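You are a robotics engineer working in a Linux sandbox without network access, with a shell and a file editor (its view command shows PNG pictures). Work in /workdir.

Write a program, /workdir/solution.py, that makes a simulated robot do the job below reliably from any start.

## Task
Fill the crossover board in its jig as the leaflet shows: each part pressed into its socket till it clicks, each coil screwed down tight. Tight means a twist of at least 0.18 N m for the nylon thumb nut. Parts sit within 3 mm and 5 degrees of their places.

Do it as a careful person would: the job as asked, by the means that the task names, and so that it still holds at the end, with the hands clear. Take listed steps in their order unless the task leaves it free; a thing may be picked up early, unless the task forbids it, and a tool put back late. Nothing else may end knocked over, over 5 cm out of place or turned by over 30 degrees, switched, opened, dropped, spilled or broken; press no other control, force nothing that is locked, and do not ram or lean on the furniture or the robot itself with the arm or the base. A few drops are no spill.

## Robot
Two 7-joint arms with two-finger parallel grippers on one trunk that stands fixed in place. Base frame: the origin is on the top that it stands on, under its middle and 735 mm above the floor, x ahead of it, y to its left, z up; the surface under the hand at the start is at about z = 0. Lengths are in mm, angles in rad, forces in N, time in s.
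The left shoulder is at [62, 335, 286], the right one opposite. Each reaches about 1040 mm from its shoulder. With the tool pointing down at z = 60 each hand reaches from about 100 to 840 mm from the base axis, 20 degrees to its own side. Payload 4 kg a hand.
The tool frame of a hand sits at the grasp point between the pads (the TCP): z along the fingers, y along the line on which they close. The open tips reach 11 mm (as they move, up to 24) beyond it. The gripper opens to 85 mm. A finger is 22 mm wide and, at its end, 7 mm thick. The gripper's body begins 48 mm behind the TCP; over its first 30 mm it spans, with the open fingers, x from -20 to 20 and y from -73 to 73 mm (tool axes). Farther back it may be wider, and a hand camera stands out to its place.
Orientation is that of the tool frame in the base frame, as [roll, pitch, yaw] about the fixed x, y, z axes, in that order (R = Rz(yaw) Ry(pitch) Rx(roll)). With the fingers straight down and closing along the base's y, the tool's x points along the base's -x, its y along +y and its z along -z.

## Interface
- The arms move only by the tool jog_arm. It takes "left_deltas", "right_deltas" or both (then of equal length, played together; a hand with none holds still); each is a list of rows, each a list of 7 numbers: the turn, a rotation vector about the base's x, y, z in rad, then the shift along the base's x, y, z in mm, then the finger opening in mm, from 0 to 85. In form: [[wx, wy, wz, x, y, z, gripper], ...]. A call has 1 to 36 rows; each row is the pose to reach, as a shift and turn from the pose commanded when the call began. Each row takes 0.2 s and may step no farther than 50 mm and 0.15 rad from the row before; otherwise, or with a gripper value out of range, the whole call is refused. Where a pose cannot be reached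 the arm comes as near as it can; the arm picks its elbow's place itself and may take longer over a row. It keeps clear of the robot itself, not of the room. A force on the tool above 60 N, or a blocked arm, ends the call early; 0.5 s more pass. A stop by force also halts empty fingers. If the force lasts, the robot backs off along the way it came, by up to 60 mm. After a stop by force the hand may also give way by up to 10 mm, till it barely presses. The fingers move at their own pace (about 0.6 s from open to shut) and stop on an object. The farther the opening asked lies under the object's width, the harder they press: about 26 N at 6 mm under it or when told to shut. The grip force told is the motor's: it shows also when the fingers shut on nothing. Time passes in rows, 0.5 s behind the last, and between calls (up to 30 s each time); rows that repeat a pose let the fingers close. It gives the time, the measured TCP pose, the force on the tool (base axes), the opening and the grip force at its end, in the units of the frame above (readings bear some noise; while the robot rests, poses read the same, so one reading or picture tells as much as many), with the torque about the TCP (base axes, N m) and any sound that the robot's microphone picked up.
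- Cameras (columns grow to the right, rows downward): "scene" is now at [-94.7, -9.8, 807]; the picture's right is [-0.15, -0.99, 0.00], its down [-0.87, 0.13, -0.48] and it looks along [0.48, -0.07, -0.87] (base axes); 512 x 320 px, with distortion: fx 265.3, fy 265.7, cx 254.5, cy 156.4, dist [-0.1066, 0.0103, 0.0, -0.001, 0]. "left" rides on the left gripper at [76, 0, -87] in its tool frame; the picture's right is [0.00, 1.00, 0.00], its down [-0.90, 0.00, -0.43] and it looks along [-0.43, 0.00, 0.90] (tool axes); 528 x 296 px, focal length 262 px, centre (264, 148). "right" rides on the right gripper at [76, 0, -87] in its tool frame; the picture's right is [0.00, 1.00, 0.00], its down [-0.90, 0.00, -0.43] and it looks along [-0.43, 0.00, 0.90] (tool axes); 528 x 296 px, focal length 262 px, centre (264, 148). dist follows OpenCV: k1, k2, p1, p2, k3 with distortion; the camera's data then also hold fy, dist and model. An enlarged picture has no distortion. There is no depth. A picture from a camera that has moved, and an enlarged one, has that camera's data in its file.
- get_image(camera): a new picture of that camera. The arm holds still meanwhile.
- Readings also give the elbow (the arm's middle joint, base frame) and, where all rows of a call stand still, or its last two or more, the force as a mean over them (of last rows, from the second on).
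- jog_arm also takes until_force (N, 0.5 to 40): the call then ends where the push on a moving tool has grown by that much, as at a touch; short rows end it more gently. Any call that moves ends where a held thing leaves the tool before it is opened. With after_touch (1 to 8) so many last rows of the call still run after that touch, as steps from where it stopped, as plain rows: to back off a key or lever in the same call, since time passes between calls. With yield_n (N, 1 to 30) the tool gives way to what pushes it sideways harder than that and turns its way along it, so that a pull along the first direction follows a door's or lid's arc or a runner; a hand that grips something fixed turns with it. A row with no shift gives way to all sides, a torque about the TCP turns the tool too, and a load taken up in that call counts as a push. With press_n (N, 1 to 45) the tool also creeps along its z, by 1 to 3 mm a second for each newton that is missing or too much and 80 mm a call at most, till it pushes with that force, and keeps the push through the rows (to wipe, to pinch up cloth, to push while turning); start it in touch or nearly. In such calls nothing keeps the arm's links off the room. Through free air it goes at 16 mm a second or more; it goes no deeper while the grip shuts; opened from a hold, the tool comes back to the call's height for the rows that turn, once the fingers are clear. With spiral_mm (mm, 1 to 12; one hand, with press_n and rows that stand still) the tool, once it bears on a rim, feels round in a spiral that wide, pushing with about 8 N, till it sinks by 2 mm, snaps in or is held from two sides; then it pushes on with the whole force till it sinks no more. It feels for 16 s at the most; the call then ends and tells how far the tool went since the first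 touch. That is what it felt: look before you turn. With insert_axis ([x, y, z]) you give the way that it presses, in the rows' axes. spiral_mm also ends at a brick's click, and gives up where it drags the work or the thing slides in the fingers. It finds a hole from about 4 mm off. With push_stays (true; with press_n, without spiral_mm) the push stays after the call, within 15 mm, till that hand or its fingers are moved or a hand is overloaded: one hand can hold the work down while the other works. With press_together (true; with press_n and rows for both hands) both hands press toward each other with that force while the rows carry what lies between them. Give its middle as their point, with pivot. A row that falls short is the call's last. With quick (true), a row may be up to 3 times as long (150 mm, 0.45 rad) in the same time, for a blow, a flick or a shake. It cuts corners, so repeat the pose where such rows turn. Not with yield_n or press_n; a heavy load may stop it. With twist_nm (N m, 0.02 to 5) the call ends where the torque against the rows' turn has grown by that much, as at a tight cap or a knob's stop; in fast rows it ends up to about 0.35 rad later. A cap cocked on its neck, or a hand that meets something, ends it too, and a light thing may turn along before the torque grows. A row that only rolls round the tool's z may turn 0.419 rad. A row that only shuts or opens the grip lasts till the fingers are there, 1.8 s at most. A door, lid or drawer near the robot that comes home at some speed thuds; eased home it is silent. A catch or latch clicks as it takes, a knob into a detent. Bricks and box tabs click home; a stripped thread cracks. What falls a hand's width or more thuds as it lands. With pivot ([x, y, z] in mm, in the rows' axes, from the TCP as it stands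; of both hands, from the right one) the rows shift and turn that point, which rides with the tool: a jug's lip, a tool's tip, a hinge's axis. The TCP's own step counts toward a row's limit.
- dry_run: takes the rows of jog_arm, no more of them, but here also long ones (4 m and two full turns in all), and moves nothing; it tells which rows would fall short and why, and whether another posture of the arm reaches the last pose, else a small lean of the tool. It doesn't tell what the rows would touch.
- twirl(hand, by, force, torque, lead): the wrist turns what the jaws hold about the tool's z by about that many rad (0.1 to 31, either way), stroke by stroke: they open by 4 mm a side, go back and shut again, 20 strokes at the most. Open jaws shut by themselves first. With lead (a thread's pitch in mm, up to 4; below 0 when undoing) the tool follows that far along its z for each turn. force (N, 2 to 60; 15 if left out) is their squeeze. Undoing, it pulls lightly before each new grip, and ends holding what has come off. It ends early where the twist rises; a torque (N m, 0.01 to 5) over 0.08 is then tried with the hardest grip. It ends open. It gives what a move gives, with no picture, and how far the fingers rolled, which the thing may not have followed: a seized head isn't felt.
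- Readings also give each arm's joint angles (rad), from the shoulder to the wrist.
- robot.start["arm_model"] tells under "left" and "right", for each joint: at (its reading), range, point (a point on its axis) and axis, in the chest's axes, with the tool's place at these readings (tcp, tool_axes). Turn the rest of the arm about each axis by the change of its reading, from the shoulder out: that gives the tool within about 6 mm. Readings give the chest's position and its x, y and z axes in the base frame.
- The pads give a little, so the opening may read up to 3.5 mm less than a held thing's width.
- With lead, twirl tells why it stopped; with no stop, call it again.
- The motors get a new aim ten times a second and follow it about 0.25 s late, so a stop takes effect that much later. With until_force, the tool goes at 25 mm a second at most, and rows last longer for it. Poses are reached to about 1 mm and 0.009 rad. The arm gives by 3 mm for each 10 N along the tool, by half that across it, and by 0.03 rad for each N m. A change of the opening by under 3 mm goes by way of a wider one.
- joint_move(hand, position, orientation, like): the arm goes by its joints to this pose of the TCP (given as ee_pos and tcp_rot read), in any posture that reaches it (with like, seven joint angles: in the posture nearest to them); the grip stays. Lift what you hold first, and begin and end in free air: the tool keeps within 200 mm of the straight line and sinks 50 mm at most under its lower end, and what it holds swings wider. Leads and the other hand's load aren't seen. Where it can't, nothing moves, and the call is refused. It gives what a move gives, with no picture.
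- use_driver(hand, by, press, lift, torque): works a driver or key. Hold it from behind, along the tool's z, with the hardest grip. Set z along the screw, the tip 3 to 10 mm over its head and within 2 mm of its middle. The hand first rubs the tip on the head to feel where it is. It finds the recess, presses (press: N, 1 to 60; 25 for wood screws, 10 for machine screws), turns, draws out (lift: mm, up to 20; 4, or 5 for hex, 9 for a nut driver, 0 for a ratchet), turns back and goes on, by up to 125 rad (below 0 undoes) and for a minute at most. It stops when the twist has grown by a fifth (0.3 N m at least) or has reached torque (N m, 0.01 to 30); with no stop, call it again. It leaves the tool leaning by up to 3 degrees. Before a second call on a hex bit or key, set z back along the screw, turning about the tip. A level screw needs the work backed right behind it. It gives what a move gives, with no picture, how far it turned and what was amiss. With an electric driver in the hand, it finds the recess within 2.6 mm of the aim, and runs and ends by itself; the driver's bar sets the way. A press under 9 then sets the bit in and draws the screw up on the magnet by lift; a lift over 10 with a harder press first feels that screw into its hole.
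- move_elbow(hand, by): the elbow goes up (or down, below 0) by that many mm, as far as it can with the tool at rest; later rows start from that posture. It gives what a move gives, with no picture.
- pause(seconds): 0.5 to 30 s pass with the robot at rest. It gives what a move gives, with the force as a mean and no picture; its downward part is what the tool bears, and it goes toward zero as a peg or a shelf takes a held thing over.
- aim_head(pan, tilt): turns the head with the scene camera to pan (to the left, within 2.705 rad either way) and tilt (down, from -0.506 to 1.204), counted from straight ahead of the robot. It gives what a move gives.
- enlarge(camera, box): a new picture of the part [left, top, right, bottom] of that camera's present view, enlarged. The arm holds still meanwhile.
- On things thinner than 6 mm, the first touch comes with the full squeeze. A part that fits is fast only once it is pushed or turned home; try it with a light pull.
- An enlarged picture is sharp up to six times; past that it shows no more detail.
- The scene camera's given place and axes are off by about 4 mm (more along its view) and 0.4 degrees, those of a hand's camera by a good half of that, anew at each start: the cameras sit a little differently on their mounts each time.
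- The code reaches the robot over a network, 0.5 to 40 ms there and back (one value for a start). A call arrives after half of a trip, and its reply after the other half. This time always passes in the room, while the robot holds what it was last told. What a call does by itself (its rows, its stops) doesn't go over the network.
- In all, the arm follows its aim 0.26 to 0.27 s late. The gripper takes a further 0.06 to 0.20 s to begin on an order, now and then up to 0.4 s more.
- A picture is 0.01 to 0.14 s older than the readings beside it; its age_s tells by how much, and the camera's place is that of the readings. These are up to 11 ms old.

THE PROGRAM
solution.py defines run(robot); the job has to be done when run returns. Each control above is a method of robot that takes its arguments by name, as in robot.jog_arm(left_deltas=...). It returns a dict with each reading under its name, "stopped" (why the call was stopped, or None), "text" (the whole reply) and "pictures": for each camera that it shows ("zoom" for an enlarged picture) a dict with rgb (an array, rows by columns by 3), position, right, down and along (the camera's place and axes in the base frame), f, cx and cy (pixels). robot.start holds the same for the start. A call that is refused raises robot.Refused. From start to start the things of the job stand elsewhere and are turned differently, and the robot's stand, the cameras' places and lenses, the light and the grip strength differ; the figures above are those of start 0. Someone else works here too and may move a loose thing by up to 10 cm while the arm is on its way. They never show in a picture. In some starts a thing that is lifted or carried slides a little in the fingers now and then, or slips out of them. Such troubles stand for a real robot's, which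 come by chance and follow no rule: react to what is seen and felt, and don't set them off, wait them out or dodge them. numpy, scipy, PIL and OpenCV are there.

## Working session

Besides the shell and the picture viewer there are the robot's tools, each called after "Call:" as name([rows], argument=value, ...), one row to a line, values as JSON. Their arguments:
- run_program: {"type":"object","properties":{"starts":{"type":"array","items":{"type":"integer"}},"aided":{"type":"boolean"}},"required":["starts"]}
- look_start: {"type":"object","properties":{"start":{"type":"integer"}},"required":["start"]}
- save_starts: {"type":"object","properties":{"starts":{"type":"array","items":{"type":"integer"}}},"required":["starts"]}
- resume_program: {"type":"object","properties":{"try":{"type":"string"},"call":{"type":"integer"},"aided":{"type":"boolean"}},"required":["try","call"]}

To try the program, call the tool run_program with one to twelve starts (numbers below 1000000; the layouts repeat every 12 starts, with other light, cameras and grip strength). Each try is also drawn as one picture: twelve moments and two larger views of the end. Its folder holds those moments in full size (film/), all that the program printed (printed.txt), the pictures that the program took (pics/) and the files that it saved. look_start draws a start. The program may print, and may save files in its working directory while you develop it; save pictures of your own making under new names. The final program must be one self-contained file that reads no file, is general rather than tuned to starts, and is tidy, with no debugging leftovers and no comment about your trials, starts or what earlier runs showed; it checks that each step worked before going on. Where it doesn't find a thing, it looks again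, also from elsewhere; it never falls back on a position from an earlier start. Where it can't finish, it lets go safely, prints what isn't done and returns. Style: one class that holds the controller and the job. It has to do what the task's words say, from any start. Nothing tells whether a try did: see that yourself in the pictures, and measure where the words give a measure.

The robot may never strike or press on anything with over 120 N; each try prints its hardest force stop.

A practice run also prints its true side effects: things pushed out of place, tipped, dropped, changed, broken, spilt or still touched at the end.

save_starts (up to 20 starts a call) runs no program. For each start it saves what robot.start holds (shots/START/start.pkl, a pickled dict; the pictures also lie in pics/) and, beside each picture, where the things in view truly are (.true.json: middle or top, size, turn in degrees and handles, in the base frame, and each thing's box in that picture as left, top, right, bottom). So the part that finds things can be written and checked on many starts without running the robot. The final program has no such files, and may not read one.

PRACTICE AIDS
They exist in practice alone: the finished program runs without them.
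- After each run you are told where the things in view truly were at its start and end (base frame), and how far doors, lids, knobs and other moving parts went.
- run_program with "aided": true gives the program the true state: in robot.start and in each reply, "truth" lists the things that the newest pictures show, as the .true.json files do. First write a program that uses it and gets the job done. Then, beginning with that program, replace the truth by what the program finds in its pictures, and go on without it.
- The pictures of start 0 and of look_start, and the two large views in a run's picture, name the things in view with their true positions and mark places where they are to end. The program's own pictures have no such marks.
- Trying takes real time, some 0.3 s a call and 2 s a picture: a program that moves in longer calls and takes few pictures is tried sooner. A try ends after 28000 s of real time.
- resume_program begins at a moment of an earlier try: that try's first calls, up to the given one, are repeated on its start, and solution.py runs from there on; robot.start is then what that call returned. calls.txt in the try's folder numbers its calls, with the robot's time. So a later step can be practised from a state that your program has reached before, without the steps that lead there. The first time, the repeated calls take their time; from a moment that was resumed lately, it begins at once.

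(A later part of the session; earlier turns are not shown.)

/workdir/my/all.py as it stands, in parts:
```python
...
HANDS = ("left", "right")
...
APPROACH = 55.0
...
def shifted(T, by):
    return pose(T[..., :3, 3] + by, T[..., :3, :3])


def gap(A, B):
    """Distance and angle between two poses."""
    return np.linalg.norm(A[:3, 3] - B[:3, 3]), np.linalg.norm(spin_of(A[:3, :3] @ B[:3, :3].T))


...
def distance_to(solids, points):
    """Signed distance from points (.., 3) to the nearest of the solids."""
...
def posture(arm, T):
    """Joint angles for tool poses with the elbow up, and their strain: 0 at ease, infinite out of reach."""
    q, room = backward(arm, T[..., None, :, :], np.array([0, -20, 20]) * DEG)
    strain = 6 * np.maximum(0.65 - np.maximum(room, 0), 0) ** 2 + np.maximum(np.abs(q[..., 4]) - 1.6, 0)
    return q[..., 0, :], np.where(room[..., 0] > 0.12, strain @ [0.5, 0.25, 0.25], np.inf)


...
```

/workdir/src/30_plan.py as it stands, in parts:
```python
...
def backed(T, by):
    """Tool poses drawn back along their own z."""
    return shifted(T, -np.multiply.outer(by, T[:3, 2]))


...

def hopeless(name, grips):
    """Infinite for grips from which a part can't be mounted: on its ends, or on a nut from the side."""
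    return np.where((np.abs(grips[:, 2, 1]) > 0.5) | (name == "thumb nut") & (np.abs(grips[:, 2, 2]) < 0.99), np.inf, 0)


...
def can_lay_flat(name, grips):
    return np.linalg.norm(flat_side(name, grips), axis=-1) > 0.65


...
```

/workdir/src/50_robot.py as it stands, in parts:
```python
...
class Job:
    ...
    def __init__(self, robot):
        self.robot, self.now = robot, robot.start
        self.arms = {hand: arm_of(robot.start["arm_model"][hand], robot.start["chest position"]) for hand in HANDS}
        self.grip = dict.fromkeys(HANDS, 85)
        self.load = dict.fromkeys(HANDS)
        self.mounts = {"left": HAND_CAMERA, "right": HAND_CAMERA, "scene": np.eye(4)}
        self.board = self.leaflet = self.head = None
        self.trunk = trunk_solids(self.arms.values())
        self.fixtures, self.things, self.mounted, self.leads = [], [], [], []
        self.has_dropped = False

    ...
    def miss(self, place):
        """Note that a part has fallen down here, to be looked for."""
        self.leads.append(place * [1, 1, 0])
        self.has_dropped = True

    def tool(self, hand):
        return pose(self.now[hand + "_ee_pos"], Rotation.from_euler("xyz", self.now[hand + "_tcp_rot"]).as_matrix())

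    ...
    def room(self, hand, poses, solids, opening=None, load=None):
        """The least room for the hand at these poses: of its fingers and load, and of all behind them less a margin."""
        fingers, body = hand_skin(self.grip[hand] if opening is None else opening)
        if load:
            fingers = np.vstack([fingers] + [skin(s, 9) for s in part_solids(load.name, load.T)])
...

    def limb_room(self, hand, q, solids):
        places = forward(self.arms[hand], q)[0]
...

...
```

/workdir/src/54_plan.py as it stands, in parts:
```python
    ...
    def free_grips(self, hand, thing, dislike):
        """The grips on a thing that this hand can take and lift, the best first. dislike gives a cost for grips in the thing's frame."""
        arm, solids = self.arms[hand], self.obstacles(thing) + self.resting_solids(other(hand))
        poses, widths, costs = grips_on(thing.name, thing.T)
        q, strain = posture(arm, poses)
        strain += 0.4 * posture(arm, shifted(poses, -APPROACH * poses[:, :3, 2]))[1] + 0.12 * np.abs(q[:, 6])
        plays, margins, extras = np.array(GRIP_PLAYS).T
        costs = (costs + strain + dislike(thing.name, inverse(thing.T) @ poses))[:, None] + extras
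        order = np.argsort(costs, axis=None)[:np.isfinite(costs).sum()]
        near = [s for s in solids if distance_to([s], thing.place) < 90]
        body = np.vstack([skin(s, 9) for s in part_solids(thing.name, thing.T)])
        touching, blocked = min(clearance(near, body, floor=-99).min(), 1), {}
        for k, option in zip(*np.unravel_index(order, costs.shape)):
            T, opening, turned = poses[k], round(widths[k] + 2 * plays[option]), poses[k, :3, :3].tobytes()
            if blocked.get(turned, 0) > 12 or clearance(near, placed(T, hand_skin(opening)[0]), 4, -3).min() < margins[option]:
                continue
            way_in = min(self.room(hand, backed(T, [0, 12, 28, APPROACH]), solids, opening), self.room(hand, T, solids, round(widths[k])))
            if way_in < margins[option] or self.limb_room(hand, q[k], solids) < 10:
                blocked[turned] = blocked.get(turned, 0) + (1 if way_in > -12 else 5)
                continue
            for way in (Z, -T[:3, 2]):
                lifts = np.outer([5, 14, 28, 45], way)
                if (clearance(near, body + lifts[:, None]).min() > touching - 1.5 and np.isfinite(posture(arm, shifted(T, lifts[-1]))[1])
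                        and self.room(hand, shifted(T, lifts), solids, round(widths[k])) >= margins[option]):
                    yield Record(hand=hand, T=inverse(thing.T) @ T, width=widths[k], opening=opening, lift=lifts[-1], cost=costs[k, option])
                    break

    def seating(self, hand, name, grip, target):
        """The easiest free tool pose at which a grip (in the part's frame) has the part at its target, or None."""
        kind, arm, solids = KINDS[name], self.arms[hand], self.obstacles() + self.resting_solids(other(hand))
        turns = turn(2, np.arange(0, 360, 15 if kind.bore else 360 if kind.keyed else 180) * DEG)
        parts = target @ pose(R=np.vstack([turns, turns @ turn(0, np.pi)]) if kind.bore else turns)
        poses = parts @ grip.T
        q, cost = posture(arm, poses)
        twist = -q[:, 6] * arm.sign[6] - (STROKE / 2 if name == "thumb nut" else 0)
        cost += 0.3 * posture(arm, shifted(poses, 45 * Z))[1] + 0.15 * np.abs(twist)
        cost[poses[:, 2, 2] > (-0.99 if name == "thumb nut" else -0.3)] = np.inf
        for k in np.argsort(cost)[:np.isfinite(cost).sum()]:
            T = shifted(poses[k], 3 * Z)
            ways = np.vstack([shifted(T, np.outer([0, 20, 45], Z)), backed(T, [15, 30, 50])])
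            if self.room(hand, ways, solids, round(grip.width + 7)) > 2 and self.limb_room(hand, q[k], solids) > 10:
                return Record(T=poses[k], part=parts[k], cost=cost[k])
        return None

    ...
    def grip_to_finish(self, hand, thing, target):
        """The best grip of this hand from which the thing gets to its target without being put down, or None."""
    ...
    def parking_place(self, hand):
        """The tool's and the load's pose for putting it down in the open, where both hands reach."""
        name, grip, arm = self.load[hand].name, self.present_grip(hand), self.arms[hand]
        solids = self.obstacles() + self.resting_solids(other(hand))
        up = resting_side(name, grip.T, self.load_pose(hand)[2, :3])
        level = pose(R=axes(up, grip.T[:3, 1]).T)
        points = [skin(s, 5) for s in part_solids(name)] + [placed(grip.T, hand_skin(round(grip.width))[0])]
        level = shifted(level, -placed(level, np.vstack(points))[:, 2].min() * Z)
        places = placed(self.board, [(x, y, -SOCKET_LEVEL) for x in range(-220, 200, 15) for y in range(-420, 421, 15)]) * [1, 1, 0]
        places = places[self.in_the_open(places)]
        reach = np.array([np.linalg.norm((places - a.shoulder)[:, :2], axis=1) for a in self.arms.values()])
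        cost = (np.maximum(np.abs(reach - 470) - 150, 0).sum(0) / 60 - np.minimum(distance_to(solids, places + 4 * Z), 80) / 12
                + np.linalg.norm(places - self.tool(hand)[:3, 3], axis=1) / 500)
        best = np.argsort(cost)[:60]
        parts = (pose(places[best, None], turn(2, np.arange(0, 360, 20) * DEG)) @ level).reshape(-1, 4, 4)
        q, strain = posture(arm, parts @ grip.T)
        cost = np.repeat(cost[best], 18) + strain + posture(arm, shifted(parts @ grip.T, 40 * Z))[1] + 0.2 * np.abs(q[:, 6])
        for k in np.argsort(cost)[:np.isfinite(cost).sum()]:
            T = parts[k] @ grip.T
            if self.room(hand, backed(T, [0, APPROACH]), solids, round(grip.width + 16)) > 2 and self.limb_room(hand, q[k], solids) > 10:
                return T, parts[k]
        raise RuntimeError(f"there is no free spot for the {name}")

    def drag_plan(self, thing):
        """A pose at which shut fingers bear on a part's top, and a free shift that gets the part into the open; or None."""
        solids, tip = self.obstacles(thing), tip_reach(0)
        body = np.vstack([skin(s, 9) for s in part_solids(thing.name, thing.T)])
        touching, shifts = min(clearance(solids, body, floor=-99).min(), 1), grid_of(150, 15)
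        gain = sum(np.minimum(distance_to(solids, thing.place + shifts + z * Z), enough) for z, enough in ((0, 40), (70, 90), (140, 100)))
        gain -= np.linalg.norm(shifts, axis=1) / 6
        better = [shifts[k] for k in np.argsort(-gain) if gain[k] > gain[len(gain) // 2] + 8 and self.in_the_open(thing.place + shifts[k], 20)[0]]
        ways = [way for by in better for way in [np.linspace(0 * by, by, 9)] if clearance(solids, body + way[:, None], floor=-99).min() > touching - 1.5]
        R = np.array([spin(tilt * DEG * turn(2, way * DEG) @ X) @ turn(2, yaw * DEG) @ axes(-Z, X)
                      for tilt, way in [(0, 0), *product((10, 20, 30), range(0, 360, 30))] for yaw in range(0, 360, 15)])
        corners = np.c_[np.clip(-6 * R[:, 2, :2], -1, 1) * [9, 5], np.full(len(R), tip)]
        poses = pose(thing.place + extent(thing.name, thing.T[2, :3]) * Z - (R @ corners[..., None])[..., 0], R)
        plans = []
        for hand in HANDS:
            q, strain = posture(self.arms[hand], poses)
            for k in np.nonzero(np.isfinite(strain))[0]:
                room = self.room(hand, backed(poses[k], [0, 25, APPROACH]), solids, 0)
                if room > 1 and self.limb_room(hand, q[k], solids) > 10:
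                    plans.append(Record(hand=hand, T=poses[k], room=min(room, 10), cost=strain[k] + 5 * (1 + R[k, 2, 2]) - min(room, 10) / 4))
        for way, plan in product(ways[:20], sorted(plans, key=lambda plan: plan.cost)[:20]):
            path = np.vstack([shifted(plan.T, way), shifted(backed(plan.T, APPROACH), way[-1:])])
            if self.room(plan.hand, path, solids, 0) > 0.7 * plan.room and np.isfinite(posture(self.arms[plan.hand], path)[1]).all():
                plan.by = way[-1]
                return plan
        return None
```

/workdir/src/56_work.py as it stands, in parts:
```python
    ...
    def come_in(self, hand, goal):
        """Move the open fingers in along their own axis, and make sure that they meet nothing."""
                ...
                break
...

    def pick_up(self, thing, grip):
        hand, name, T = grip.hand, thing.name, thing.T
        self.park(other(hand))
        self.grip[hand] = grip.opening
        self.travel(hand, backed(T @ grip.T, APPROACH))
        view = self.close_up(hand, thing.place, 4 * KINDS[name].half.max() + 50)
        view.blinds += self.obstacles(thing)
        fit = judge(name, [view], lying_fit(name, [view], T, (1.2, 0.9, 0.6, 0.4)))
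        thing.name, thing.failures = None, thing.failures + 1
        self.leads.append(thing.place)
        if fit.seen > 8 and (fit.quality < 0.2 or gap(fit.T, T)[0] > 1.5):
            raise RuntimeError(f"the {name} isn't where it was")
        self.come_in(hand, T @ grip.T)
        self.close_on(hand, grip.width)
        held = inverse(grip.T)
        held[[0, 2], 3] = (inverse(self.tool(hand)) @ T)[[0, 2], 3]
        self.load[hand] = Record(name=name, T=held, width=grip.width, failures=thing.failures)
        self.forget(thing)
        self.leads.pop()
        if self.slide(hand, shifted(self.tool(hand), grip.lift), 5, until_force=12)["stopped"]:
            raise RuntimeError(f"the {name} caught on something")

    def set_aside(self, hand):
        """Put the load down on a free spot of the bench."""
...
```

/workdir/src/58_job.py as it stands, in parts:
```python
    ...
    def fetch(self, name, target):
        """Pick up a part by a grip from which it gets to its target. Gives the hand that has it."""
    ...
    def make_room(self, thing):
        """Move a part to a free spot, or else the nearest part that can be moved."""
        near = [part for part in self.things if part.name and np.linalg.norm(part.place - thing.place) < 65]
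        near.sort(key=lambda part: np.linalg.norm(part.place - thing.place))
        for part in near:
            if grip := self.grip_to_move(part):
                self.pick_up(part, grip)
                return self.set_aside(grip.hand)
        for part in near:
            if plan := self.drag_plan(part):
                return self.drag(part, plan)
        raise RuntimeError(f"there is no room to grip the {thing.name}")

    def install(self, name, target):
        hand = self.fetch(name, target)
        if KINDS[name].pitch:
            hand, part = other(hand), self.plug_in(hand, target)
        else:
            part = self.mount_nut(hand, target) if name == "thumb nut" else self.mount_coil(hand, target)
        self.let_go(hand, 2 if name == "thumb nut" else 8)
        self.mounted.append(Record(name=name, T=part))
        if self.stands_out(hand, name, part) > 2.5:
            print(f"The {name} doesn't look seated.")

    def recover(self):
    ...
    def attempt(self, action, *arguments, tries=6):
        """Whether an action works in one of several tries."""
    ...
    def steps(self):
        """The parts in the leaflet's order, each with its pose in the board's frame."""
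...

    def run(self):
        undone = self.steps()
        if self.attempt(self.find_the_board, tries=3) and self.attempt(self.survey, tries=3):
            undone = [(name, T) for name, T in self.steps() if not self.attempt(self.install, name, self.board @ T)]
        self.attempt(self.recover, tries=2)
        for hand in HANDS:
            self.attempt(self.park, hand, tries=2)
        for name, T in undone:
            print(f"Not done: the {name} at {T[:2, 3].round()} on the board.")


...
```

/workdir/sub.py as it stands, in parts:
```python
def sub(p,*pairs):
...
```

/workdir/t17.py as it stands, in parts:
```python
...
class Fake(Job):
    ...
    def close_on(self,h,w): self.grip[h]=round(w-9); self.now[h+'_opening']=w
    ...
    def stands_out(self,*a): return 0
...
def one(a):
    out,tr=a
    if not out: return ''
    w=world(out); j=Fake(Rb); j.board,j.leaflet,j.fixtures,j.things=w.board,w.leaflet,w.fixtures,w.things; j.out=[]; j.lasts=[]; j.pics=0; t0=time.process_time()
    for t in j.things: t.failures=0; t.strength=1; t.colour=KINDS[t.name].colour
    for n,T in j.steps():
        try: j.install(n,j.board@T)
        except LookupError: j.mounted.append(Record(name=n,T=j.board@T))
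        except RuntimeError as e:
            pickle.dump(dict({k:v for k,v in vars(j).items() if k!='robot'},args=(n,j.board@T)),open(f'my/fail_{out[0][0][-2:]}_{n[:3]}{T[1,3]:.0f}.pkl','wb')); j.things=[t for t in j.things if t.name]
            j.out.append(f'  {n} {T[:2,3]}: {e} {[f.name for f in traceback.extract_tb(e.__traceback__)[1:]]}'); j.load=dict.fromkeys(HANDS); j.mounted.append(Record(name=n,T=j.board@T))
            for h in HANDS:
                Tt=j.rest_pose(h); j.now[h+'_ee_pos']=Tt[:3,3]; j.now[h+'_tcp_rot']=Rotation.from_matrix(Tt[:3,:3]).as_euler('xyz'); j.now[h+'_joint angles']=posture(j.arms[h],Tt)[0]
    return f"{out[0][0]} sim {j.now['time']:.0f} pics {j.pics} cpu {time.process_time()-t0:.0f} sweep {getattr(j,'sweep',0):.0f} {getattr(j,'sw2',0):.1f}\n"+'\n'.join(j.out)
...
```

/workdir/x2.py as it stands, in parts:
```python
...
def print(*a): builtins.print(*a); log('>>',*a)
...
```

```bash
cd /workdir && grep -h "stands_out" runs/014_start*/log.txt | cut -c1-100 | tr '\n' ';' ; echo; cat src/20_fit.py
```

```text
    stands_out 0.7002087556587782 ERR[ 0.24  0.03 -0.19];    stands_out 0.9538036975743438 ERR[-0.84 -0.96  0.25];    stands_out -0.7638449644945666 ;    stands_out 0.1440084384007747 ERR[ 0.07  1.04 -0.19];    stands_out 0.6762110984465046 ERR[0.05 0.04 0.33];    stands_out 1.005021843636058 ERR[ 1.07 -0.02 -0.19];    stands_out -1.3655105795194054 ERR[ 0.    1.02 -0.18];    stands_out 0.7131460312020685 ERR[-0.03  0.02  0.32];    stands_out 0.5765623679729117 ERR[-0.07 -1.   -0.15];    stands_out 0.05951809327244462 ERR[ 0.95 -0.    0.29];    stands_out 0.6455248166082512 ERR[-0.    0.01 -0.18];    stands_out -0.2221468120748682 ERR[-0.01  0.05 -0.17];    stands_out 0.05436739199250695 ERR[-0.03  0.01 -0.18];    stands_out -0.5542841825550653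 ERR[1.02 0.05 0.33];    stands_out 0.2685989748549389 ERR[-0.   -0.09 -0.2 ];    stands_out -0.9709519084139444 ERR[ 0.    0.91 -0.18];    stands_out 0.18387959982218405 ERR[ 0.   -0.09 -0.2 ];    stands_out -0.7711791316282017 ERR[ 1.   -0.09  0.31];

# ---------------------------------------------------------------- fitting shapes to pictures

EDGE, TUBE, PIN, MARK = range(4)


def project(view, points):
    local = (points - view.T[:3, 3]) @ view.T[:3, :3]
    return view.centre + view.f * local[..., :2] / np.maximum(local[..., 2:], 1)


def on_level(view, pixels, z):
    """Where the rays through these pixels meet the height z."""
    flat = (np.asarray(pixels, float) - view.centre) / view.f
    ray = np.concatenate([flat, np.ones_like(flat[..., :1])], -1) @ view.T[:3, :3].T
    return view.T[:3, 3] + ray * (z - view.T[2, 3]) / np.minimum(ray[..., 2:], -1e-3)


def in_picture(view, pixels, border=2):
    return ((pixels >= border) & (pixels < np.array(view.rgb.shape[1::-1]) - 1 - border)).all(-1)


def sample(image, pixels):
    """The image's values at a two-dimensional array of pixels."""
    return cv2.remap(image, pixels.astype(np.float32), None, cv2.INTER_LINEAR, borderMode=cv2.BORDER_REPLICATE)


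@lru_cache(maxsize=None)
def edges_of(name):
    """Points along a part's edges: place, direction, the two faces' normals, rounding and sort."""
    kind, rows = KINDS[name], []
    half, bevel = kind.half, 0.3 if kind.bore else 0.8

    def along(length):
        return np.linspace(1.5 - length, length - 1.5, max(4, int(length * 0.7)))

    if kind.is_round:
        rims, dish = (NUT_RIMS, NUT_DISH) if name == "thumb nut" else (((half[0], half[2]), (half[0], -half[2])), 0)
        for angle, end in product(np.arange(36) * 10 * DEG, (1, -1)):
            out, way = turn(2, angle) @ X, turn(2, angle) @ Y
            radius, height = rims[end < 0]
            rows.append((out * (radius - bevel) + Z * (height - end * bevel), way, out, end * Z, bevel, EDGE))
            if kind.bore and round(angle / DEG) % 20 == 0:
                rows.append((out * kind.bore / 2 + end * Z * (half[2] - dish), way, end * Z, end * Z, 0, MARK))
        if kind.colour != "coil":
            rows += [(z * Z, side * Z, 0 * Z, 0 * Z, half[0], TUBE) for z in along(half[2]) for side in (1, -1) if z > rims[1][1]]
    else:
        for i, a, b in product(range(3), (1, -1), (1, -1)):
            way, n1, n2 = np.roll(np.eye(3), -i, 0) * [[1], [a], [b]]
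            rows += [((n1 + n2) * (half - bevel) + way * t, way, n1, n2, bevel, EDGE) for t in along(half[i])]
    if kind.pitch:
        rows += [(side * kind.pitch / 2 * X - (half[2] + d) * Z, Z, 0 * Z, 0 * Z, 0, PIN)
                 for side in (1, -1) for d in np.linspace(1.2, 5.2, 6)]
    if kind.keyed:
        for x, (out, way), side, t in product((5.4, -5.4), ((X, Z), (Z, X)), (3, -3), (1.4, -1.4)):
            rows.append((np.array([x, half[1], -0.5]) + side * out + t * way, way, Y, Y, 0, MARK))
    point, way, n1, n2, radius, sort = map(np.array, zip(*rows))
    return Record(point=point, way=way, n1=n1, n2=n2, radius=radius, sort=sort)


def outline(name, T, view, blinds=()):
    """A part's edges at one or many poses: places, pixels, outward normals in the picture and weights."""
    e, kind = edges_of(name), KINDS[name]
    R = T[..., :3, :3]
    eye = (view.T[:3, 3] - T[..., None, :3, 3]) @ R
    sight = unit(eye - e.point)
    facing = (sight * e.n1).sum(-1), (sight * e.n2).sum(-1)
    front, back = np.maximum(*facing), np.minimum(*facing)
    out = unit(np.cross(e.way, sight))
    out *= np.where((out * (e.n1 + e.n2)).sum(-1) < 0, -1, 1)[..., None]
    crease = (back > 0) & (e.sort == EDGE)
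    local = e.point + e.radius[:, None] * np.where(crease[..., None], unit(e.n1 + e.n2), out)
    weight = np.where(crease, 0.4 * np.clip(back * 8, 0, 1), front > 0)
    weight = np.where(e.sort == MARK, np.clip(front * 4 - 0.8, 0, 1), weight)
    steep = np.abs((sight * e.way).sum(-1)) > 0.95
    weight = np.where((e.sort == TUBE) | (e.sort == PIN), ~steep, weight)
    pins = e.sort == PIN
    weight[..., pins] *= ~hidden(part_solids(name)[:1], local[..., pins, :], eye, 0.6)
    points = placed(T, local) if T.ndim == 2 else local @ np.swapaxes(R, -1, -2) + T[:, None, :3, 3]
    pixels = project(view, points)
    way = project(view, points + e.way @ np.swapaxes(R, -1, -2)) - pixels
    normal = unit(way[..., ::-1] * [1, -1])
    outward = project(view, points + out @ np.swapaxes(R, -1, -2)) - pixels
    normal *= np.where((normal * outward).sum(-1) < 0, -1, 1)[..., None]
    weight *= in_picture(view, pixels) & ~hidden(blinds, points, view.T[:3, 3], 0.7)
    rim = ((e.sort == EDGE) & ~crease) | (e.sort == TUBE)
    return Record(points=points, pixels=pixels, normal=normal, weight=weight, rim=rim, pins=pins, kind=kind)


def edge_tensor(view):
    """The colour gradient's structure tensor, in units of the picture's faint edges."""
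    if view.tensor is None:
        image = cv2.GaussianBlur(np.sqrt(view.rgb.astype(np.float32) + 6), (0, 0), 0.9)
        gx, gy = cv2.Sobel(image, cv2.CV_32F, 1, 0) / 8, cv2.Sobel(image, cv2.CV_32F, 0, 1) / 8
        tensor = np.dstack([(gx * gx).sum(-1), (gx * gy).sum(-1), (gy * gy).sum(-1)])
        grain = np.sqrt(np.median(tensor[..., 0] + tensor[..., 2]))
        view.tensor = tensor / max(0.16, 3 * grain) ** 2
    return view.tensor


def edge_strength(tensor, normal):
    """How strong an edge with this normal is."""
    c, s = normal[..., 0], normal[..., 1]
    across = tensor[..., 0] * c * c + 2 * tensor[..., 1] * c * s + tensor[..., 2] * s * s
    along = tensor[..., 0] + tensor[..., 2] - across
    return np.maximum(np.sqrt(np.maximum(across, 0)) - 0.8 * np.sqrt(np.maximum(along, 0)), 0)


def pixels_per_mm(view, point):
    return view.f / max((point - view.T[:3, 3]) @ view.T[:3, 2], 1)


def rough_fits(name, views, poses, shifts, slack, count):
    """The best of these poses, each at the best of the shifts, by edges within the slack and by colour."""
    centre, total = poses[:, :3, 3].mean(0), 0
    bins = turn(2, np.arange(12) * 15 * DEG)[:, :2, 0]
    for view in views:
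        scale = pixels_per_mm(view, centre)
        size = 2 * int(slack * scale) + 1
        strength = [edge_strength(edge_tensor(view), normal).astype(np.float32) for normal in bins]
        maps = [cv2.blur(cv2.dilate(s / (s + 1), np.ones((size, size))), (size, size)) - 0.4 for s in strength]
        colour = colour_map(view, KINDS[name].colour)
        maps = np.pad(np.array(maps + [0.5 * (colour - 0.5)], np.float32), ((0, 0), (1, 1), (1, 1)))
        _, height, width = maps.shape
        move = np.rint(project(view, centre + shifts) - project(view, centre)).astype(np.int32)
        scores = []
        for some in np.array_split(poses, 1 + len(poses) * len(shifts) // 12000):
            o = outline(name, some, view, view.blinds if len(poses) < 200 else ())
            order = np.argsort(-o.weight, 1, kind="stable")[:, :(o.weight > 0).sum(1).max():1 + (len(poses) > 500)]
            pixels, normal = (np.take_along_axis(a, order[..., None], 1) for a in (o.pixels, o.normal))
            weight, rim = (np.take_along_axis(a, order, 1) for a in (o.weight, o.rim))
            layer = np.rint(np.arctan2(normal[..., 1], normal[..., 0]) / (15 * DEG)).astype(np.int32) % 12
            score = 0
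            for at, layers, weights in ((pixels, layer, weight),
                                        ((pixels - normal * (slack + 1) * scale)[:, ::2], 12, (weight * rim)[:, ::2] * 2)):
                at = np.rint(at).astype(np.int32) + 1
                u = np.clip(at[..., 0, None] + move[:, 0], 0, width - 1)
                v = np.clip(at[..., 1, None] + move[:, 1], 0, height - 1)
                found = maps.ravel()[(np.asarray(layers)[..., None] * height + v) * width + u]
                score = score + (weights[:, None].astype(np.float32) @ found)[:, 0]
            scores.append(score)
        total = total + np.vstack(scores)
    best, fits = total.argmax(1), []
    for k in np.argsort(-total.max(1)):
        T = shifted(poses[k], shifts[best[k]])
        if all(gap(T, other)[0] > 2 * slack or gap(T, other)[1] > 14 * DEG for other in fits):
            fits.append(T)
        if len(fits) == count:
            break
    return fits


def fine_fit(name, views, T, prior, reaches=(2.5, 2, 1.5, 1.2, 0.9, 0.6, 0.5, 0.4)):
    """Pull a pose onto the edges in the views. The prior is a pose and a 6 x 6 stiffness (shift, turn)."""
    home, stiffness = prior
    for reach in reaches:
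        A = stiffness + np.diag([0.1] * 3 + [10] * 3)
        b = stiffness @ np.r_[home[:3, 3] - T[:3, 3], spin_of(home[:3, :3] @ T[:3, :3].T)]
        for view in views:
            o, scale = outline(name, T, view, view.blinds), pixels_per_mm(view, T[:3, 3])
            use = o.weight > 0
            if use.sum() < 4:
                continue
            span = np.where(o.pins[use], max(reach, 1.5), max(reach, 1.5 / scale))[:, None]
            steps = span * np.linspace(-1, 1, 41)
            normal = o.normal[use, None]
            strength = edge_strength(sample(edge_tensor(view), o.pixels[use, None] + normal * steps[..., None] * scale), normal)
            peaks = (strength[:, 1:-1] >= strength[:, :-2]) & (strength[:, 1:-1] > strength[:, 2:])
            merit = peaks * np.sqrt(strength[:, 1:-1]) * (1 - 0.7 * (steps / span)[:, 1:-1] ** 2)
            k, rows = merit.argmax(1) + 1, np.arange(len(steps))
            blurred = np.minimum(strength, 3)
            offset = np.where(o.pins[use], (blurred * steps).sum(1) / (blurred.sum(1) + 1e-6), steps[rows, k])
            found = np.where(o.pins[use], strength.max(1), strength[rows, k] * (merit.max(1) > 0))
            weight = o.weight[use] * found / (found + 1) / (1 + (offset / (0.5 * span[:, 0])) ** 2) / 0.3 ** 2
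            points = o.points[use]
            way = np.stack([((project(view, points + d) - o.pixels[use]) * normal[:, 0]).sum(-1) for d in np.eye(3)], -1)
            J = np.hstack([way, np.cross(points - T[:3, 3], way)]) / scale
            A, b = A + J.T @ (J * weight[:, None]), b + J.T @ (weight * offset)
        step = np.linalg.solve(A, b)
        T = pose(T[:3, 3] + step[:3], spin(step[3:]) @ T[:3, :3])
    return T


def judge(name, views, T):
    """How well a pose explains the views: a score to compare poses, and shares that edges and colour bear out."""
    score, weight, rims, colours, pins = 0, 1, [], [], []
    for view in views:
        o, scale = outline(name, T, view, view.blinds), pixels_per_mm(view, T[:3, 3])
        normal = o.normal[:, None]
        steps = np.where(o.pins, 0.9, 0.3)[:, None, None] * np.linspace(-1, 1, 7)[:, None] * scale
        strength = edge_strength(sample(edge_tensor(view), o.pixels[:, None] + normal * steps), normal).max(1)
        strength = strength / (strength + 1)
        colour = sample(colour_map(view, o.kind.colour), o.pixels[:, None] + normal * scale * np.array([[-1.2], [1.5]]))
        score += o.weight @ (strength - 0.35 + 0.4 * o.rim * (colour[:, 0] - colour[:, 1] - 0.3))
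        weight, seen = weight + o.weight.sum(), o.weight > 0
        rims += list(strength[seen & o.rim])
        colours += list(colour[seen & o.rim, 0])
        pins += list(strength[seen & o.pins])
    share = [np.sum(v) / max(len(v), least) for v, least in ((rims, 10), (colours, 10), (pins, 1))]
    return Record(name=name, T=T, score=score, quality=score / weight, edges=share[0], colour=share[1], pins=share[2], seen=weight)


def stiffness_of(R, shift, angle):
    """Stiffness for a prior with these spreads (mm, degrees) along and about the axes R."""
    K = np.zeros((6, 6))
    K[:3, :3] = R / np.square(shift) @ R.T
    K[3:, 3:] = R / np.square(np.multiply(angle, DEG)) @ R.T
    return K


def lying_fit(name, views, T, reaches=(2.5, 2, 1.5, 1.2, 0.9, 0.6, 0.5, 0.4)):
    """A fine fit that keeps the height and the tilt; a round part may roll."""
    R = T[:3, :3]
    stiffness = stiffness_of(np.eye(3), (20, 20, 0.03), (0.05, 0.05, 20))
    if KINDS[name].is_round and abs(R[2, 2]) < 0.5:
        stiffness[3:, 3:] = stiffness_of(axes(Z, R[:, 2]), (1, 1, 1), (30, 0.05, 20))[3:, 3:]
    return fine_fit(name, views, T, (T, stiffness), reaches)


def grid_of(reach, step, heights=(0,)):
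    ticks = np.arange(-reach, reach + step / 2, step)
    return np.array(list(product(ticks, ticks, heights)), float)


def window(view, point, radius, scale):
    """The piece of a view round a point, at about so many pixels to the mm."""
    zoom, middle = min(1.0, scale / pixels_per_mm(view, point)), project(view, point)
    reach, size = radius * pixels_per_mm(view, point), np.array(view.rgb.shape[1::-1])
    (left, top), (right, bottom) = np.clip(middle - reach, 0, size - 24).astype(int), np.clip(middle + reach, 24, size).astype(int)
    centre = (view.centre - (left, top) + 0.5) * zoom - 0.5

    def cut(image):
        return cv2.resize(image[top:bottom, left:right], None, fx=zoom, fy=zoom, interpolation=cv2.INTER_AREA)

    piece = new_view(cut(view.rgb), view.f * zoom, centre, view.T, view.blinds)
    colour_map(view, "white")
    piece.colours = {name: cut(mask) for name, mask in view.colours.items()}
    return piece
```

```bash
cd /workdir && cat src/25_colour.py; sed -n 27,128p src/27_scene.py
```

```text
# ---------------------------------------------------------------- finding things by their colours

def new_view(rgb, f, centre, T, blinds=()):
    return Record(rgb=rgb, f=f, centre=np.array(centre, float), T=T, blinds=list(blinds), tensor=None, colours=None)


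def plan_view(views, x, y, level, scale=1.0):
    """Views taken from one place, joined and redrawn as if the camera looked straight down."""
    eye = views[0].T[:3, 3]
    plan = new_view(None, scale * (eye[2] - level), scale * np.array([y[1] - eye[1], x[1] - eye[0]]),
                    pose(eye, axes(-Z, -Y)), views[0].blinds)
    points = on_level(plan, np.stack(np.meshgrid(*(np.arange(int(scale * np.ptp(r))) for r in (y, x))), -1), level)
    points = points.astype(np.float32)
    rgb, depth = np.zeros(points.shape, np.float32), np.zeros(points.shape[:2], np.float32)
    for view in views:
        pixels = project(view, points)
        inside = np.minimum(pixels, np.array(view.rgb.shape[1::-1]) - 1 - pixels).min(-1)
        shrink = pixels_per_mm(view, points.mean((0, 1))) / scale
        tile = sample(cv2.GaussianBlur(view.rgb, (0, 0), max(0.1, 0.4 * (shrink - 1))), pixels).astype(np.float32) + 1
        shared = (inside > 2) & (depth > 2)
        if shared.sum() > 500:
            tile *= np.median(rgb[shared] / tile[shared], axis=0)
        rgb[inside > depth] = tile[inside > depth]
        depth = np.maximum(depth, inside)
    plan.rgb, plan.seen = np.clip(rgb, 0, 255).astype(np.uint8), depth > 1
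    plan.rgb[~plan.seen] = np.median(plan.rgb[plan.seen], axis=0) if plan.seen.any() else 100
    return plan


def silhouette(view, solids):
    """The pixels that these solids cover."""
    mask = np.zeros(view.rgb.shape[:2], np.uint8)
    for s in solids:
        points = skin(s, s.half[0] / 2 if s.is_round else 2 * s.half.max())
        points = points[(points - view.T[:3, 3]) @ view.T[:3, 2] > 10]
        if len(points) > 2:
            pixels = np.clip(project(view, points), -20000, 20000)
            cv2.fillConvexPoly(mask, cv2.convexHull(np.rint(pixels).astype(np.int32)), 1)
    return mask > 0


def colour_map(view, colour):
    """Where a picture has a colour, from 0 to 1. White, grey and black are told against the table."""
    if view.colours is None:
        rgb = cv2.GaussianBlur(view.rgb.astype(np.float32) / 255, (0, 0), 0.7) + 0.004
        hue, saturation, value = cv2.split(cv2.cvtColor(rgb, cv2.COLOR_RGB2HSV))
        plain = (saturation < 0.35) & (value > 0.05) & ~silhouette(view, view.blinds)
        table = np.median(rgb[plain], axis=0) if plain.mean() > 0.05 else np.full(3, 0.4, np.float32)
        hue, saturation, value = cv2.split(cv2.cvtColor(rgb * (table.mean() / table * TABLE_TINT) ** 0.8, cv2.COLOR_RGB2HSV))
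        step = max(1, round(4 * view.f / abs(view.T[2, 3])))
        coarse = np.where(plain, np.maximum(value, 0.5 * table.max()), table.max())[::step, ::step]
        ground = cv2.medianBlur(np.clip(coarse * 255, 1, 255).astype(np.uint8), 29) / np.float32(255)
        light = value / cv2.resize(ground, value.shape[::-1])
        maps = {name: ((hue - low) % 360 < (high - low) % 360) & (least < saturation) & (saturation <= most) & (light > 0.22)
                for name, (low, high, least, most) in HUES.items()}
        maps["white"] = (saturation < 0.25) & (value > np.minimum(1.5 * value / light, 0.95))
        maps["black"] = (saturation * light < 0.25) * np.clip(3 - 5 * light, 0, 1)
        maps["table"] = (saturation < 0.3) & (light > 0.35) & (light < 1.25)
        maps["coil"] = np.maximum(maps["black"], maps["orange"])
        maps["grey"] = (saturation < 0.25) * np.clip(3 * light - 2.2, 0, 1)
        view.colours = {name: (255 * np.float32(m)).astype(np.uint8) for name, m in maps.items()}
    return view.colours[colour] / np.float32(255)


def peaks_of(image, least, apart):
    """The pixels of an image's local maxima, the highest first."""
    rows, columns = np.nonzero((image >= cv2.dilate(image, np.ones((5, 5)))) & (image > least))
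    found = []
    for k in np.argsort(-image[rows, columns]):
        if all(np.hypot(columns[k] - u, rows[k] - v) > apart for u, v in found):
            found.append((columns[k], rows[k]))
    return found


def enclosure(plan, free, near, far):
    """From how many sides sharp edges, between two distances away, face each pixel."""
    tensor, total = cv2.resize(edge_tensor(plan), None, fx=0.5, fy=0.5, interpolation=cv2.INTER_AREA), 0
    free = cv2.resize(cv2.erode(free.astype(np.uint8), np.ones((5, 5))), tensor.shape[1::-1])
    offsets = 2 * np.stack(np.meshgrid(*[np.arange(-(far // 2) - 1, far // 2 + 2)] * 2), -1)
    for normal in turn(2, np.arange(6) * 30 * DEG)[:, :2, 0].astype(np.float32):
        edges = cv2.GaussianBlur(np.clip(edge_strength(tensor, normal) - 0.25, 0, 1), (0, 0), 0.7)
        edges = np.where(free, edges, 0.45).astype(np.float32)
        for way in (normal, -normal):
            out, across = offsets @ way, offsets @ [way[1], -way[0]]
            ray = ((near <= out) & (out <= far) & (np.abs(across) < 3)).astype(np.uint8)
            total = total + cv2.dilate(edges, ray, borderType=cv2.BORDER_REPLICATE)
    return cv2.resize(cv2.GaussianBlur(total / 12, (0, 0), 1), plan.rgb.shape[1::-1])


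def spots_in(plan, covered):
    """Spots of a part's size in a plan view at one pixel to the mm: colour, place and strength."""
    free, spots = plan.seen & ~covered, []
    taken = np.zeros(free.shape, np.uint8)
    small, large = enclosure(plan, free, 4, 19), enclosure(plan, free, 14, 36)
    for colour in ("black", "yellow", "blue", "red", "green", "orange", "white", "grey"):
        mask, coil = colour_map(plan, colour) * free * (taken == 0), colour == "black"
        strength = cv2.GaussianBlur(mask, (0, 0), 11 if coil else 5) * (large if coil else small)
        if colour == "grey":
            others = cv2.GaussianBlur(np.maximum(taken, colour_map(plan, "wood")), (0, 0), 7)
            strength = small * np.clip(2 * cv2.GaussianBlur(mask, (0, 0), 4), 0, 1) * np.clip(1.1 - 2.2 * others, 0, 1)
        lone = cv2.blur(mask, (91, 91)) < (1 if colour == "grey" else 0.75 if coil else 0.3)
        for u, v in peaks_of(strength * lone, 0.55 if colour == "grey" else 0.4 if coil else 0.3, 34 if coil else 21):
            place = on_level(plan, (u, v), 20 if coil else 10)
            spots.append(Record(name=None, colour="coil" if coil else colour, place=place, strength=float(strength[v, u]), failures=0))
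            own = colour_map(plan, "coil") + colour_map(plan, "wood") if coil else colour_map(plan, colour)
            own = cv2.dilate(cv2.morphologyEx((own > 0.5).astype(np.uint8), cv2.MORPH_CLOSE, np.ones((9, 9))), np.ones((5, 5)))
            taken |= cv2.circle(np.zeros_like(taken), (int(u), int(v)), 42 if coil else 24, 1, -1) & own
    return spots


def patches_of(plan, mask, least):
    """The connected patches of a mask that have at least so many pixels, the largest first."""
    mask = cv2.morphologyEx(mask.astype(np.uint8), cv2.MORPH_CLOSE, np.ones((7, 7)))
    count, labels, stats, _ = cv2.connectedComponentsWithStats(cv2.morphologyEx(mask, cv2.MORPH_OPEN, np.ones((9, 9))))
    return [labels == k for k in 1 + np.argsort(-stats[1:, cv2.CC_STAT_AREA]) if stats[k, cv2.CC_STAT_AREA] >= least]


def fit_silhouette(plan, corners, evidence, place, angles):
    """The pose on the table at which a convex body with these corners covers the most evidence."""
    sums = np.pad(np.cumsum(evidence, axis=1), ((0, 0), (1, 0))).astype(np.float32)
    rows = np.arange(len(sums), dtype=float)

    def standing(v):
        return pose((v[0], v[1], place[2]), turn(2, v[2] / 150))

    def lack(v):
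        hull = cv2.convexHull(project(plan, placed(standing(v), corners)).astype(np.float32))[:, 0]
        a, b = hull, np.roll(hull, 1, axis=0)
        share = (rows[:, None] - a[:, 1]) / (b[:, 1] - a[:, 1] + 1e-6)
        cross = np.where((share >= 0) & (share <= 1), a[:, 0] + share * (b[:, 0] - a[:, 0]), np.nan)
        hit = np.isfinite(cross).any(1)
        if not hit.any():
            return 0.0
        ends = np.stack([np.nanmin(cross[hit], 1), np.nanmax(cross[hit], 1)], 1) + 0.5
        return -float(np.diff(sample(sums, np.stack([ends, rows[hit, None] + 0 * ends], -1))).sum())

    starts = [np.array([place[0], place[1], 150 * angle]) for angle in angles]
    fits = [minimize(lack, v, method="Nelder-Mead", options=dict(initial_simplex=v + 20 * np.eye(4, 3), xatol=0.3, fatol=5))
            for v in starts]
    return standing(min(fits, key=lambda fit: fit.fun).x)


def patch_place(plan, patch, level):
    """The middle of a patch, and the direction across its longer side."""
    middle, size, angle = cv2.minAreaRect(np.argwhere(patch)[:, ::-1].astype(np.float32))
    angle = -(angle + 90 * (size[0] < size[1])) * DEG
    return on_level(plan, middle, level), (angle + np.pi / 2) % np.pi - np.pi / 2
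def find_board(plan):
    """The board's rough pose, or None."""
    teal = colour_map(plan, "teal")
    for patch in patches_of(plan, teal > 0.5, 25000):
        middle, angle = patch_place(plan, patch, SOCKET_LEVEL - SOCKET_HEIGHT)
        corners = np.array(list(product((-70, 90), (-135, 135), [-SOCKET_HEIGHT])), float)
        return fit_silhouette(plan, corners, 2 * np.float32(patch) - 1, middle + [-10, 0, SOCKET_HEIGHT], [angle])
    return None


def find_leaflet(plan, covered):
    """The leaflet's pose, or None: it is the large bright patch beyond the board."""
    value = plan.rgb.min(-1)
    free = plan.seen & ~covered
    bright = (value > np.sqrt(np.prod(np.percentile(value[free], (55, 98))))) & free
    bright = cv2.morphologyEx(bright.astype(np.uint8), cv2.MORPH_OPEN, np.ones((3, 3)))
    for patch in patches_of(plan, cv2.morphologyEx(bright, cv2.MORPH_CLOSE, np.ones((13, 13))), 25000):
        rows, columns = np.nonzero(patch)
        if rows.min() < 10:
            filled = cv2.fillConvexPoly(np.zeros(patch.shape, np.float32), cv2.convexHull(np.c_[columns, rows]), 1)
            low = rows > rows.max() - 50
            foot = on_level(plan, (np.mean(np.percentile(columns[low], (1, 99))), rows.max()), 0)
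            return fit_silhouette(plan, LEAFLET, (2 * filled - 1) * free, foot + [96, 0, 0], [-0.1, 0.1])
    return None


def find_wooden(plan, covered):
    """The racks and cartons in a plan view, each with the evidence for it."""
    wood = cv2.morphologyEx(colour_map(plan, "wood") * (plan.seen & ~covered), cv2.MORPH_CLOSE, np.ones((9, 9)))
    depth = cv2.distanceTransform(np.pad(wood > 0.5, 1).astype(np.uint8), cv2.DIST_L2, 3)[1:-1, 1:-1]
    found = []
    for u, v in peaks_of(cv2.GaussianBlur(depth, (0, 0), 9), 30, 130):
        name = "carton" if depth[v, u] > 66 else "rack"
        height = KINDS[name].half[2]
        middle = np.r_[on_level(plan, (u, v), 1.4 * height)[:2], height]
        if any(distance_to(part_solids(other.name, other.T), middle) < 20 for other in found):
            continue
        coarse, fine = (window(plan, middle, 270, scale) for scale in (0.5, 1))
        poses = pose(middle, turn(2, np.arange(-45, 46, 3) * DEG))
        fits = [judge(name, [fine], lying_fit(name, [fine], T, (6, 5, 4, 3, 2, 1.5)))
                for T in rough_fits(name, [coarse], poses, grid_of(64, 4), 3, 3)]
        best = max(fits, key=lambda fit: fit.score)
        if best.edges > (0.42 if name == "carton" else 0.55) and best.colour > 0.4:
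            found.append(Record(name=name, T=best.T, score=best.score))
    return found


def ring_places():
    return np.vstack([placed(pose((x, y, 0), turn(2, angle * DEG)), np.outer((-0.5, 0.5), KINDS[name].pitch * X))
                      for name, x, y, angle in SOCKETS])


def find_rings(view, board):
    """The pixels of the sockets' gold rings, near where the board's rough pose puts them; nan if not seen."""
    rings, scale, corner = ring_places(), 4, np.array([-90, -160])
    grid = np.stack(np.meshgrid(*(c + np.arange(n * scale) / scale for c, n in zip(corner, (140, 320))), [0]), -1)
    points = placed(board, grid.reshape(-1, 3)).reshape(grid.shape[:2] + (3,))
    gold = cv2.remap(view.rgb @ np.float32([0.5, 0.5, -0.7]), project(view, points).astype(np.float32), None, cv2.INTER_CUBIC)
    radius = np.hypot(*np.meshgrid(*[np.arange(-13, 14) / scale] * 2))
    match = cv2.matchTemplate(gold, np.float32(np.exp(-((radius - 1.9) / 0.7) ** 2)), cv2.TM_CCOEFF_NORMED)
    match = np.pad(match, 13)
    loose, reach, best = cv2.dilate(np.maximum(match, 0) ** 2, np.ones((7, 7))), 22 * scale, (0, None)
    for angle in np.arange(-3, 3.1, 0.5) * DEG:
        at = np.rint(((rings @ turn(2, angle).T)[:, :2] - corner) * scale).astype(int)
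        total = sum(loose[v - reach:v + reach, u - reach:u + reach] for u, v in at)
        _, score, _, shift = cv2.minMaxLoc(cv2.blur(total, (5, 5)))
        best = max(best, (score, at + shift - reach), key=lambda pair: pair[0])
    pixels = np.full((len(rings), 2), np.nan)
    for k, (u, v) in enumerate(best[1] if best[0] > 4 else ()):
        _, score, _, (i, j) = cv2.minMaxLoc(match[v - 7:v + 8, u - 7:u + 8])
        if score > 0.6 and 0 < min(i, j) and max(i, j) < 14:
            u, v = u + i - 7, v + j - 7
            fine = [(a - c) / (2 * (a + c - 2 * b)) for a, b, c in (match[v, u - 1:u + 2], match[v - 1:v + 2, u])]
            pixels[k] = project(view, placed(board, [np.r_[corner + np.add((u, v), fine) / scale, 0]]))[0]
    pixels[hidden(view.blinds, placed(board, rings), view.T[:3, 3], 4)] = np.nan
    return pixels


def nudged(T, v):
    """A pose shifted by v[:3] and turned by v[3:] thousandths of a rad, in its own frame."""
    return T @ pose(v[:3], spin(v[3:] / 1000))


def calibrate(sightings, board):
    """The board's pose and how each camera is off its given place, from sightings (camera, view, ring pixels)."""
    cameras, rings = sorted({camera for camera, _, _ in sightings}), ring_places()
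    board = pose(np.r_[board[:2, 3], SOCKET_LEVEL], board[:3, :3])
    spread = np.vstack([[30, 30, 0.15, 1, 1, 50]] + [[3, 3, 3, 5, 5, 5]] * len(cameras) + [[0.12] * 3 + [0.5] * 3] * len(sightings))

    def misses(x):
        x, result = x.reshape(-1, 6), [x / spread.ravel()]
        points = placed(nudged(board, x[0]), rings)
        for (camera, view, pixels), jitter in zip(sightings, x[1 + len(cameras):]):
            T = nudged(nudged(view.T, x[1 + cameras.index(camera)]), jitter)
            result.append(np.nan_to_num(project(Record(T=T, f=view.f, centre=view.centre), points) - pixels).ravel() / 0.08)
        return np.concatenate(result)

    x = np.zeros(spread.size)
    for loss in ("linear", "soft_l1"):
        x = least_squares(misses, x, loss=loss, f_scale=2, x_scale=spread.ravel(), ftol=1e-4).x
    x = x.reshape(-1, 6)
    return nudged(board, x[0]), {camera: nudged(np.eye(4), v) for camera, v in zip(cameras, x[1:])}
```

```bash
cd /workdir && python3 - <<'E'
from sub import sub
sub('src/30_plan.py',
('''def hopeless(name, grips):''','''def openness(solids, places):
    """How freely a hand can get at places on the bench."""
    return sum(np.minimum(distance_to(solids, places + z * Z), enough) for z, enough in ((0, 50), (70, 100), (140, 110)))


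def hopeless(name, grips):'''))
sub('src/54_plan.py',
('''        strain += 0.4 * posture(arm, shifted(poses, -APPROACH * poses[:, :3, 2]))[1] + 0.12 * np.abs(q[:, 6])
''','''        strain += 0.4 * posture(arm, shifted(poses, -APPROACH * poses[:, :3, 2]))[1] + 0.12 * np.abs(q[:, 6])
        for T in self.failed_grips:
            strain += 1.2 * ((np.linalg.norm(poses[:, :3, 3] - T[:3, 3], axis=1) < 15) & (poses[:, :3, 0] @ T[:3, 0] > 0.96))
'''),
('''        cost = (np.maximum(np.abs(reach - 470) - 150, 0).sum(0) / 60 - np.minimum(distance_to(solids, places + 4 * Z), 80) / 12
                + np.linalg.norm(places - self.tool(hand)[:3, 3], axis=1) / 500)
''','''        cost = (np.maximum(np.abs(reach - 470) - 150, 0).sum(0) / 60 + np.linalg.norm(places - self.tool(hand)[:3, 3], axis=1) / 500
                - np.minimum(distance_to(solids, places + 4 * Z), 80) / 12 - openness(solids, places + 4 * Z) / 30)
'''),
('''        for k in np.argsort(cost)[:np.isfinite(cost).sum()]:
            T = parts[k] @ grip.T
            if self.room(hand, backed(T, [0, APPROACH]), solids, round(grip.width + 16)) > 2 and self.limb_room(hand, q[k], solids) > 10:
                return T, parts[k]
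        raise RuntimeError(f"there is no free spot for the {name}")
''','''        target, choices = next((T for kind, T in self.to_do if kind == name), None), []
        for k in np.argsort(cost)[:np.isfinite(cost).sum()]:
            T, thing = parts[k] @ grip.T, Record(name=name, T=parts[k], place=parts[k, :3, 3])
            if any(gap(part, parts[k])[0] < 40 and gap(part, parts[k])[1] < 1 for _, part in choices):
                continue
            if self.room(hand, backed(T, [0, APPROACH]), solids, round(grip.width + 16)) > 2 and self.limb_room(hand, q[k], solids) > 10:
                choices.append((T, parts[k]))
                if target is None or not can_lay_flat(name, grip.T) or any(self.grip_to_finish(h, thing, target) for h in HANDS):
                    return choices[-1]
                if len(choices) == 5:
                    break
        if not choices:
            raise RuntimeError(f"there is no free spot for the {name}")
        return choices[0]
'''),
('''        """The tool's and the load's pose for putting it down in the open, where both hands reach."""''',
 '''        """The tool's and the load's pose for putting it down in the open, so that it can be mounted from there."""'''),
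('''        gain = sum(np.minimum(distance_to(solids, thing.place + shifts + z * Z), enough) for z, enough in ((0, 40), (70, 90), (140, 100)))
        gain -= np.linalg.norm(shifts, axis=1) / 6
''','''        gain = openness(solids, thing.place + shifts) - np.linalg.norm(shifts, axis=1) / 6
'''))
sub('src/50_robot.py',
("self.fixtures, self.things, self.mounted, self.leads = [], [], [], []","self.fixtures, self.things, self.mounted, self.leads, self.failed_grips, self.to_do = [], [], [], [], [], []"))
sub('src/56_work.py',
('''        self.come_in(hand, T @ grip.T)
        self.close_on(hand, grip.width)
''','''        self.failed_grips.append(T @ grip.T)
        self.come_in(hand, T @ grip.T)
        self.close_on(hand, grip.width)
'''),
('''            raise RuntimeError(f"the {name} caught on something")
''','''            raise RuntimeError(f"the {name} caught on something")
        self.failed_grips.pop()
'''))
sub('src/58_job.py',
('''        raise RuntimeError(f"there is no room to grip the {thing.name}")
''','''        thing.failures += 1
        raise RuntimeError(f"there is no room to grip the {thing.name}")
'''),
('''    def install(self, name, target):
        hand = self.fetch(name, target)
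''','''    def install(self, name, target):
        if name == "thumb nut" and not any(np.linalg.norm((coil.T - target)[:2, 3]) < 5 for coil in self.mounted):
            raise LookupError("a thumb nut's coil isn't on its stud")
        hand = self.fetch(name, target)
'''),
('''        if self.stands_out(hand, name, part) > 2.5:
            print(f"The {name} doesn't look seated.")
''','''        height = self.stands_out(hand, name, part)
        if np.isinf(height):
            self.miss(self.mounted.pop().T[:3, 3])
            raise RuntimeError(f"the {name} isn't in its place")
        if height > 2.5:
            raise LookupError(f"the {name} stands {height:.0f} mm too high")
'''),
('''        undone = self.steps()
        if self.attempt(self.find_the_board, tries=3) and self.attempt(self.survey, tries=3):
            undone = [(name, T) for name, T in self.steps() if not self.attempt(self.install, name, self.board @ T)]
''','''        undone = self.steps()
        if self.attempt(self.find_the_board, tries=3) and self.attempt(self.survey, tries=3):
            self.to_do, undone = [(name, self.board @ T) for name, T in undone], []
            for step in self.steps():
                if not self.attempt(self.install, *self.to_do[0]):
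                    undone.append(step)
                self.to_do.pop(0)
'''))
sub('t17.py',("    for n,T in j.steps():\n","    for i,(n,T) in enumerate(j.steps()):\n        j.to_do=[(a,j.board@b) for a,b in j.steps()[i:]]\n"))
E
rm -f my/way_* my/fail_*; OMP_NUM_THREADS=1 timeout 570 python3 t17.py 1 7 0 2 4 5 6 11 2>&1 | cut -c1-200
```

```text
runs/013_start13 sim 795 pics 82 cpu 82 sweep 20 0.2
  aside left grey terminal block from [461. 168.] [410. 175.   7.] up [0. 1. 0.]
  aside right grey terminal block from [  33. -457.] [410.  70.   7.] up [0. 1. 0.]
runs/013_start19 sim 1030 pics 102 cpu 115 sweep 20 0.6
  aside left thumb nut from [ 181. -324.] [185.  40.   7.] up [0. 0. 1.]
  aside right red capacitor from [326. 272.] [155.  -5.   6.] up [0. 1. 0.]
  aside left yellow capacitor from [  80. -211.] [155. -95.   9.] up [0. 1. 0.]
  aside left grey terminal block from [ 215. -282.] [155. -95.   7.] up [0. 1. 0.]
runs/011_start12 sim 853 pics 87 cpu 90 sweep 20 0.4
  aside left thumb nut from [ 163. -367.] [410.  85.   7.] up [0. 0. 1.]
runs/013_start14 sim 1026 pics 98 cpu 116 sweep 20 0.3
  aside right thumb nut from [ 121. -506.] [155.  -0.   7.] up [0. 0. 1.]
  drag yellow capacitor [ 434. -271.    9.] [ 15. -45.   0.] room 10
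  aside right grey terminal block from [482. 237.] [410. 180.   7.] up [0. 1. 0.]
runs/013_start16 sim 926 pics 90 cpu 92 sweep 20 0.5
  aside left green terminal block from [ 299. -282.] [425. 120.   7.] up [0. 1. 0.]
  aside left grey terminal block from [434. 378.] [425. 120.   7.] up [0. 1. 0.]
runs/013_start17 sim 1055 pics 105 cpu 116 sweep 20 0.4
  aside left thumb nut from [ 171. -325.] [396. 190.   7.] up [0. 0. 1.]
  aside left resistor from [474. 230.] [411. 205.   6.] up [0. 1. 0.]
  aside right resistor from [  75. -440.] [395.  55.   6.] up [0. 1. 0.]
  aside left red capacitor from [ 182. -172.] [411. 205.   6.] up [0. 1. 0.]
  aside right grey terminal block from [440. 121.] [410. 115.   7.] up [0. 1. 0.]
runs/013_start18 sim 736 pics 76 cpu 66 sweep 20 0.4

runs/013_start23 sim 932 pics 93 cpu 78 sweep 20 0.7
  aside right grey terminal block from [ 149. -365.] [410.  20.   7.] up [0. 1. 0.]
```

```bash
cd /workdir && grep -c "failed_grips" src/*.py && cat src/*.py x2.py > solution.py && python3 -c "import ast;ast.parse(open('solution.py').read())"; ls runs | tail -5
```

```text
src/00_head.py:0
src/10_geometry.py:0
src/15_arm.py:0
src/20_fit.py:0
src/25_colour.py:0
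src/27_scene.py:0
src/28_parts.py:0
src/30_plan.py:0
src/50_robot.py:1
src/52_find.py:0
src/54_plan.py:1
src/56_work.py:2
src/58_job.py:0
014_start1
014_start11
014_start3
014_start6
014_start8
```

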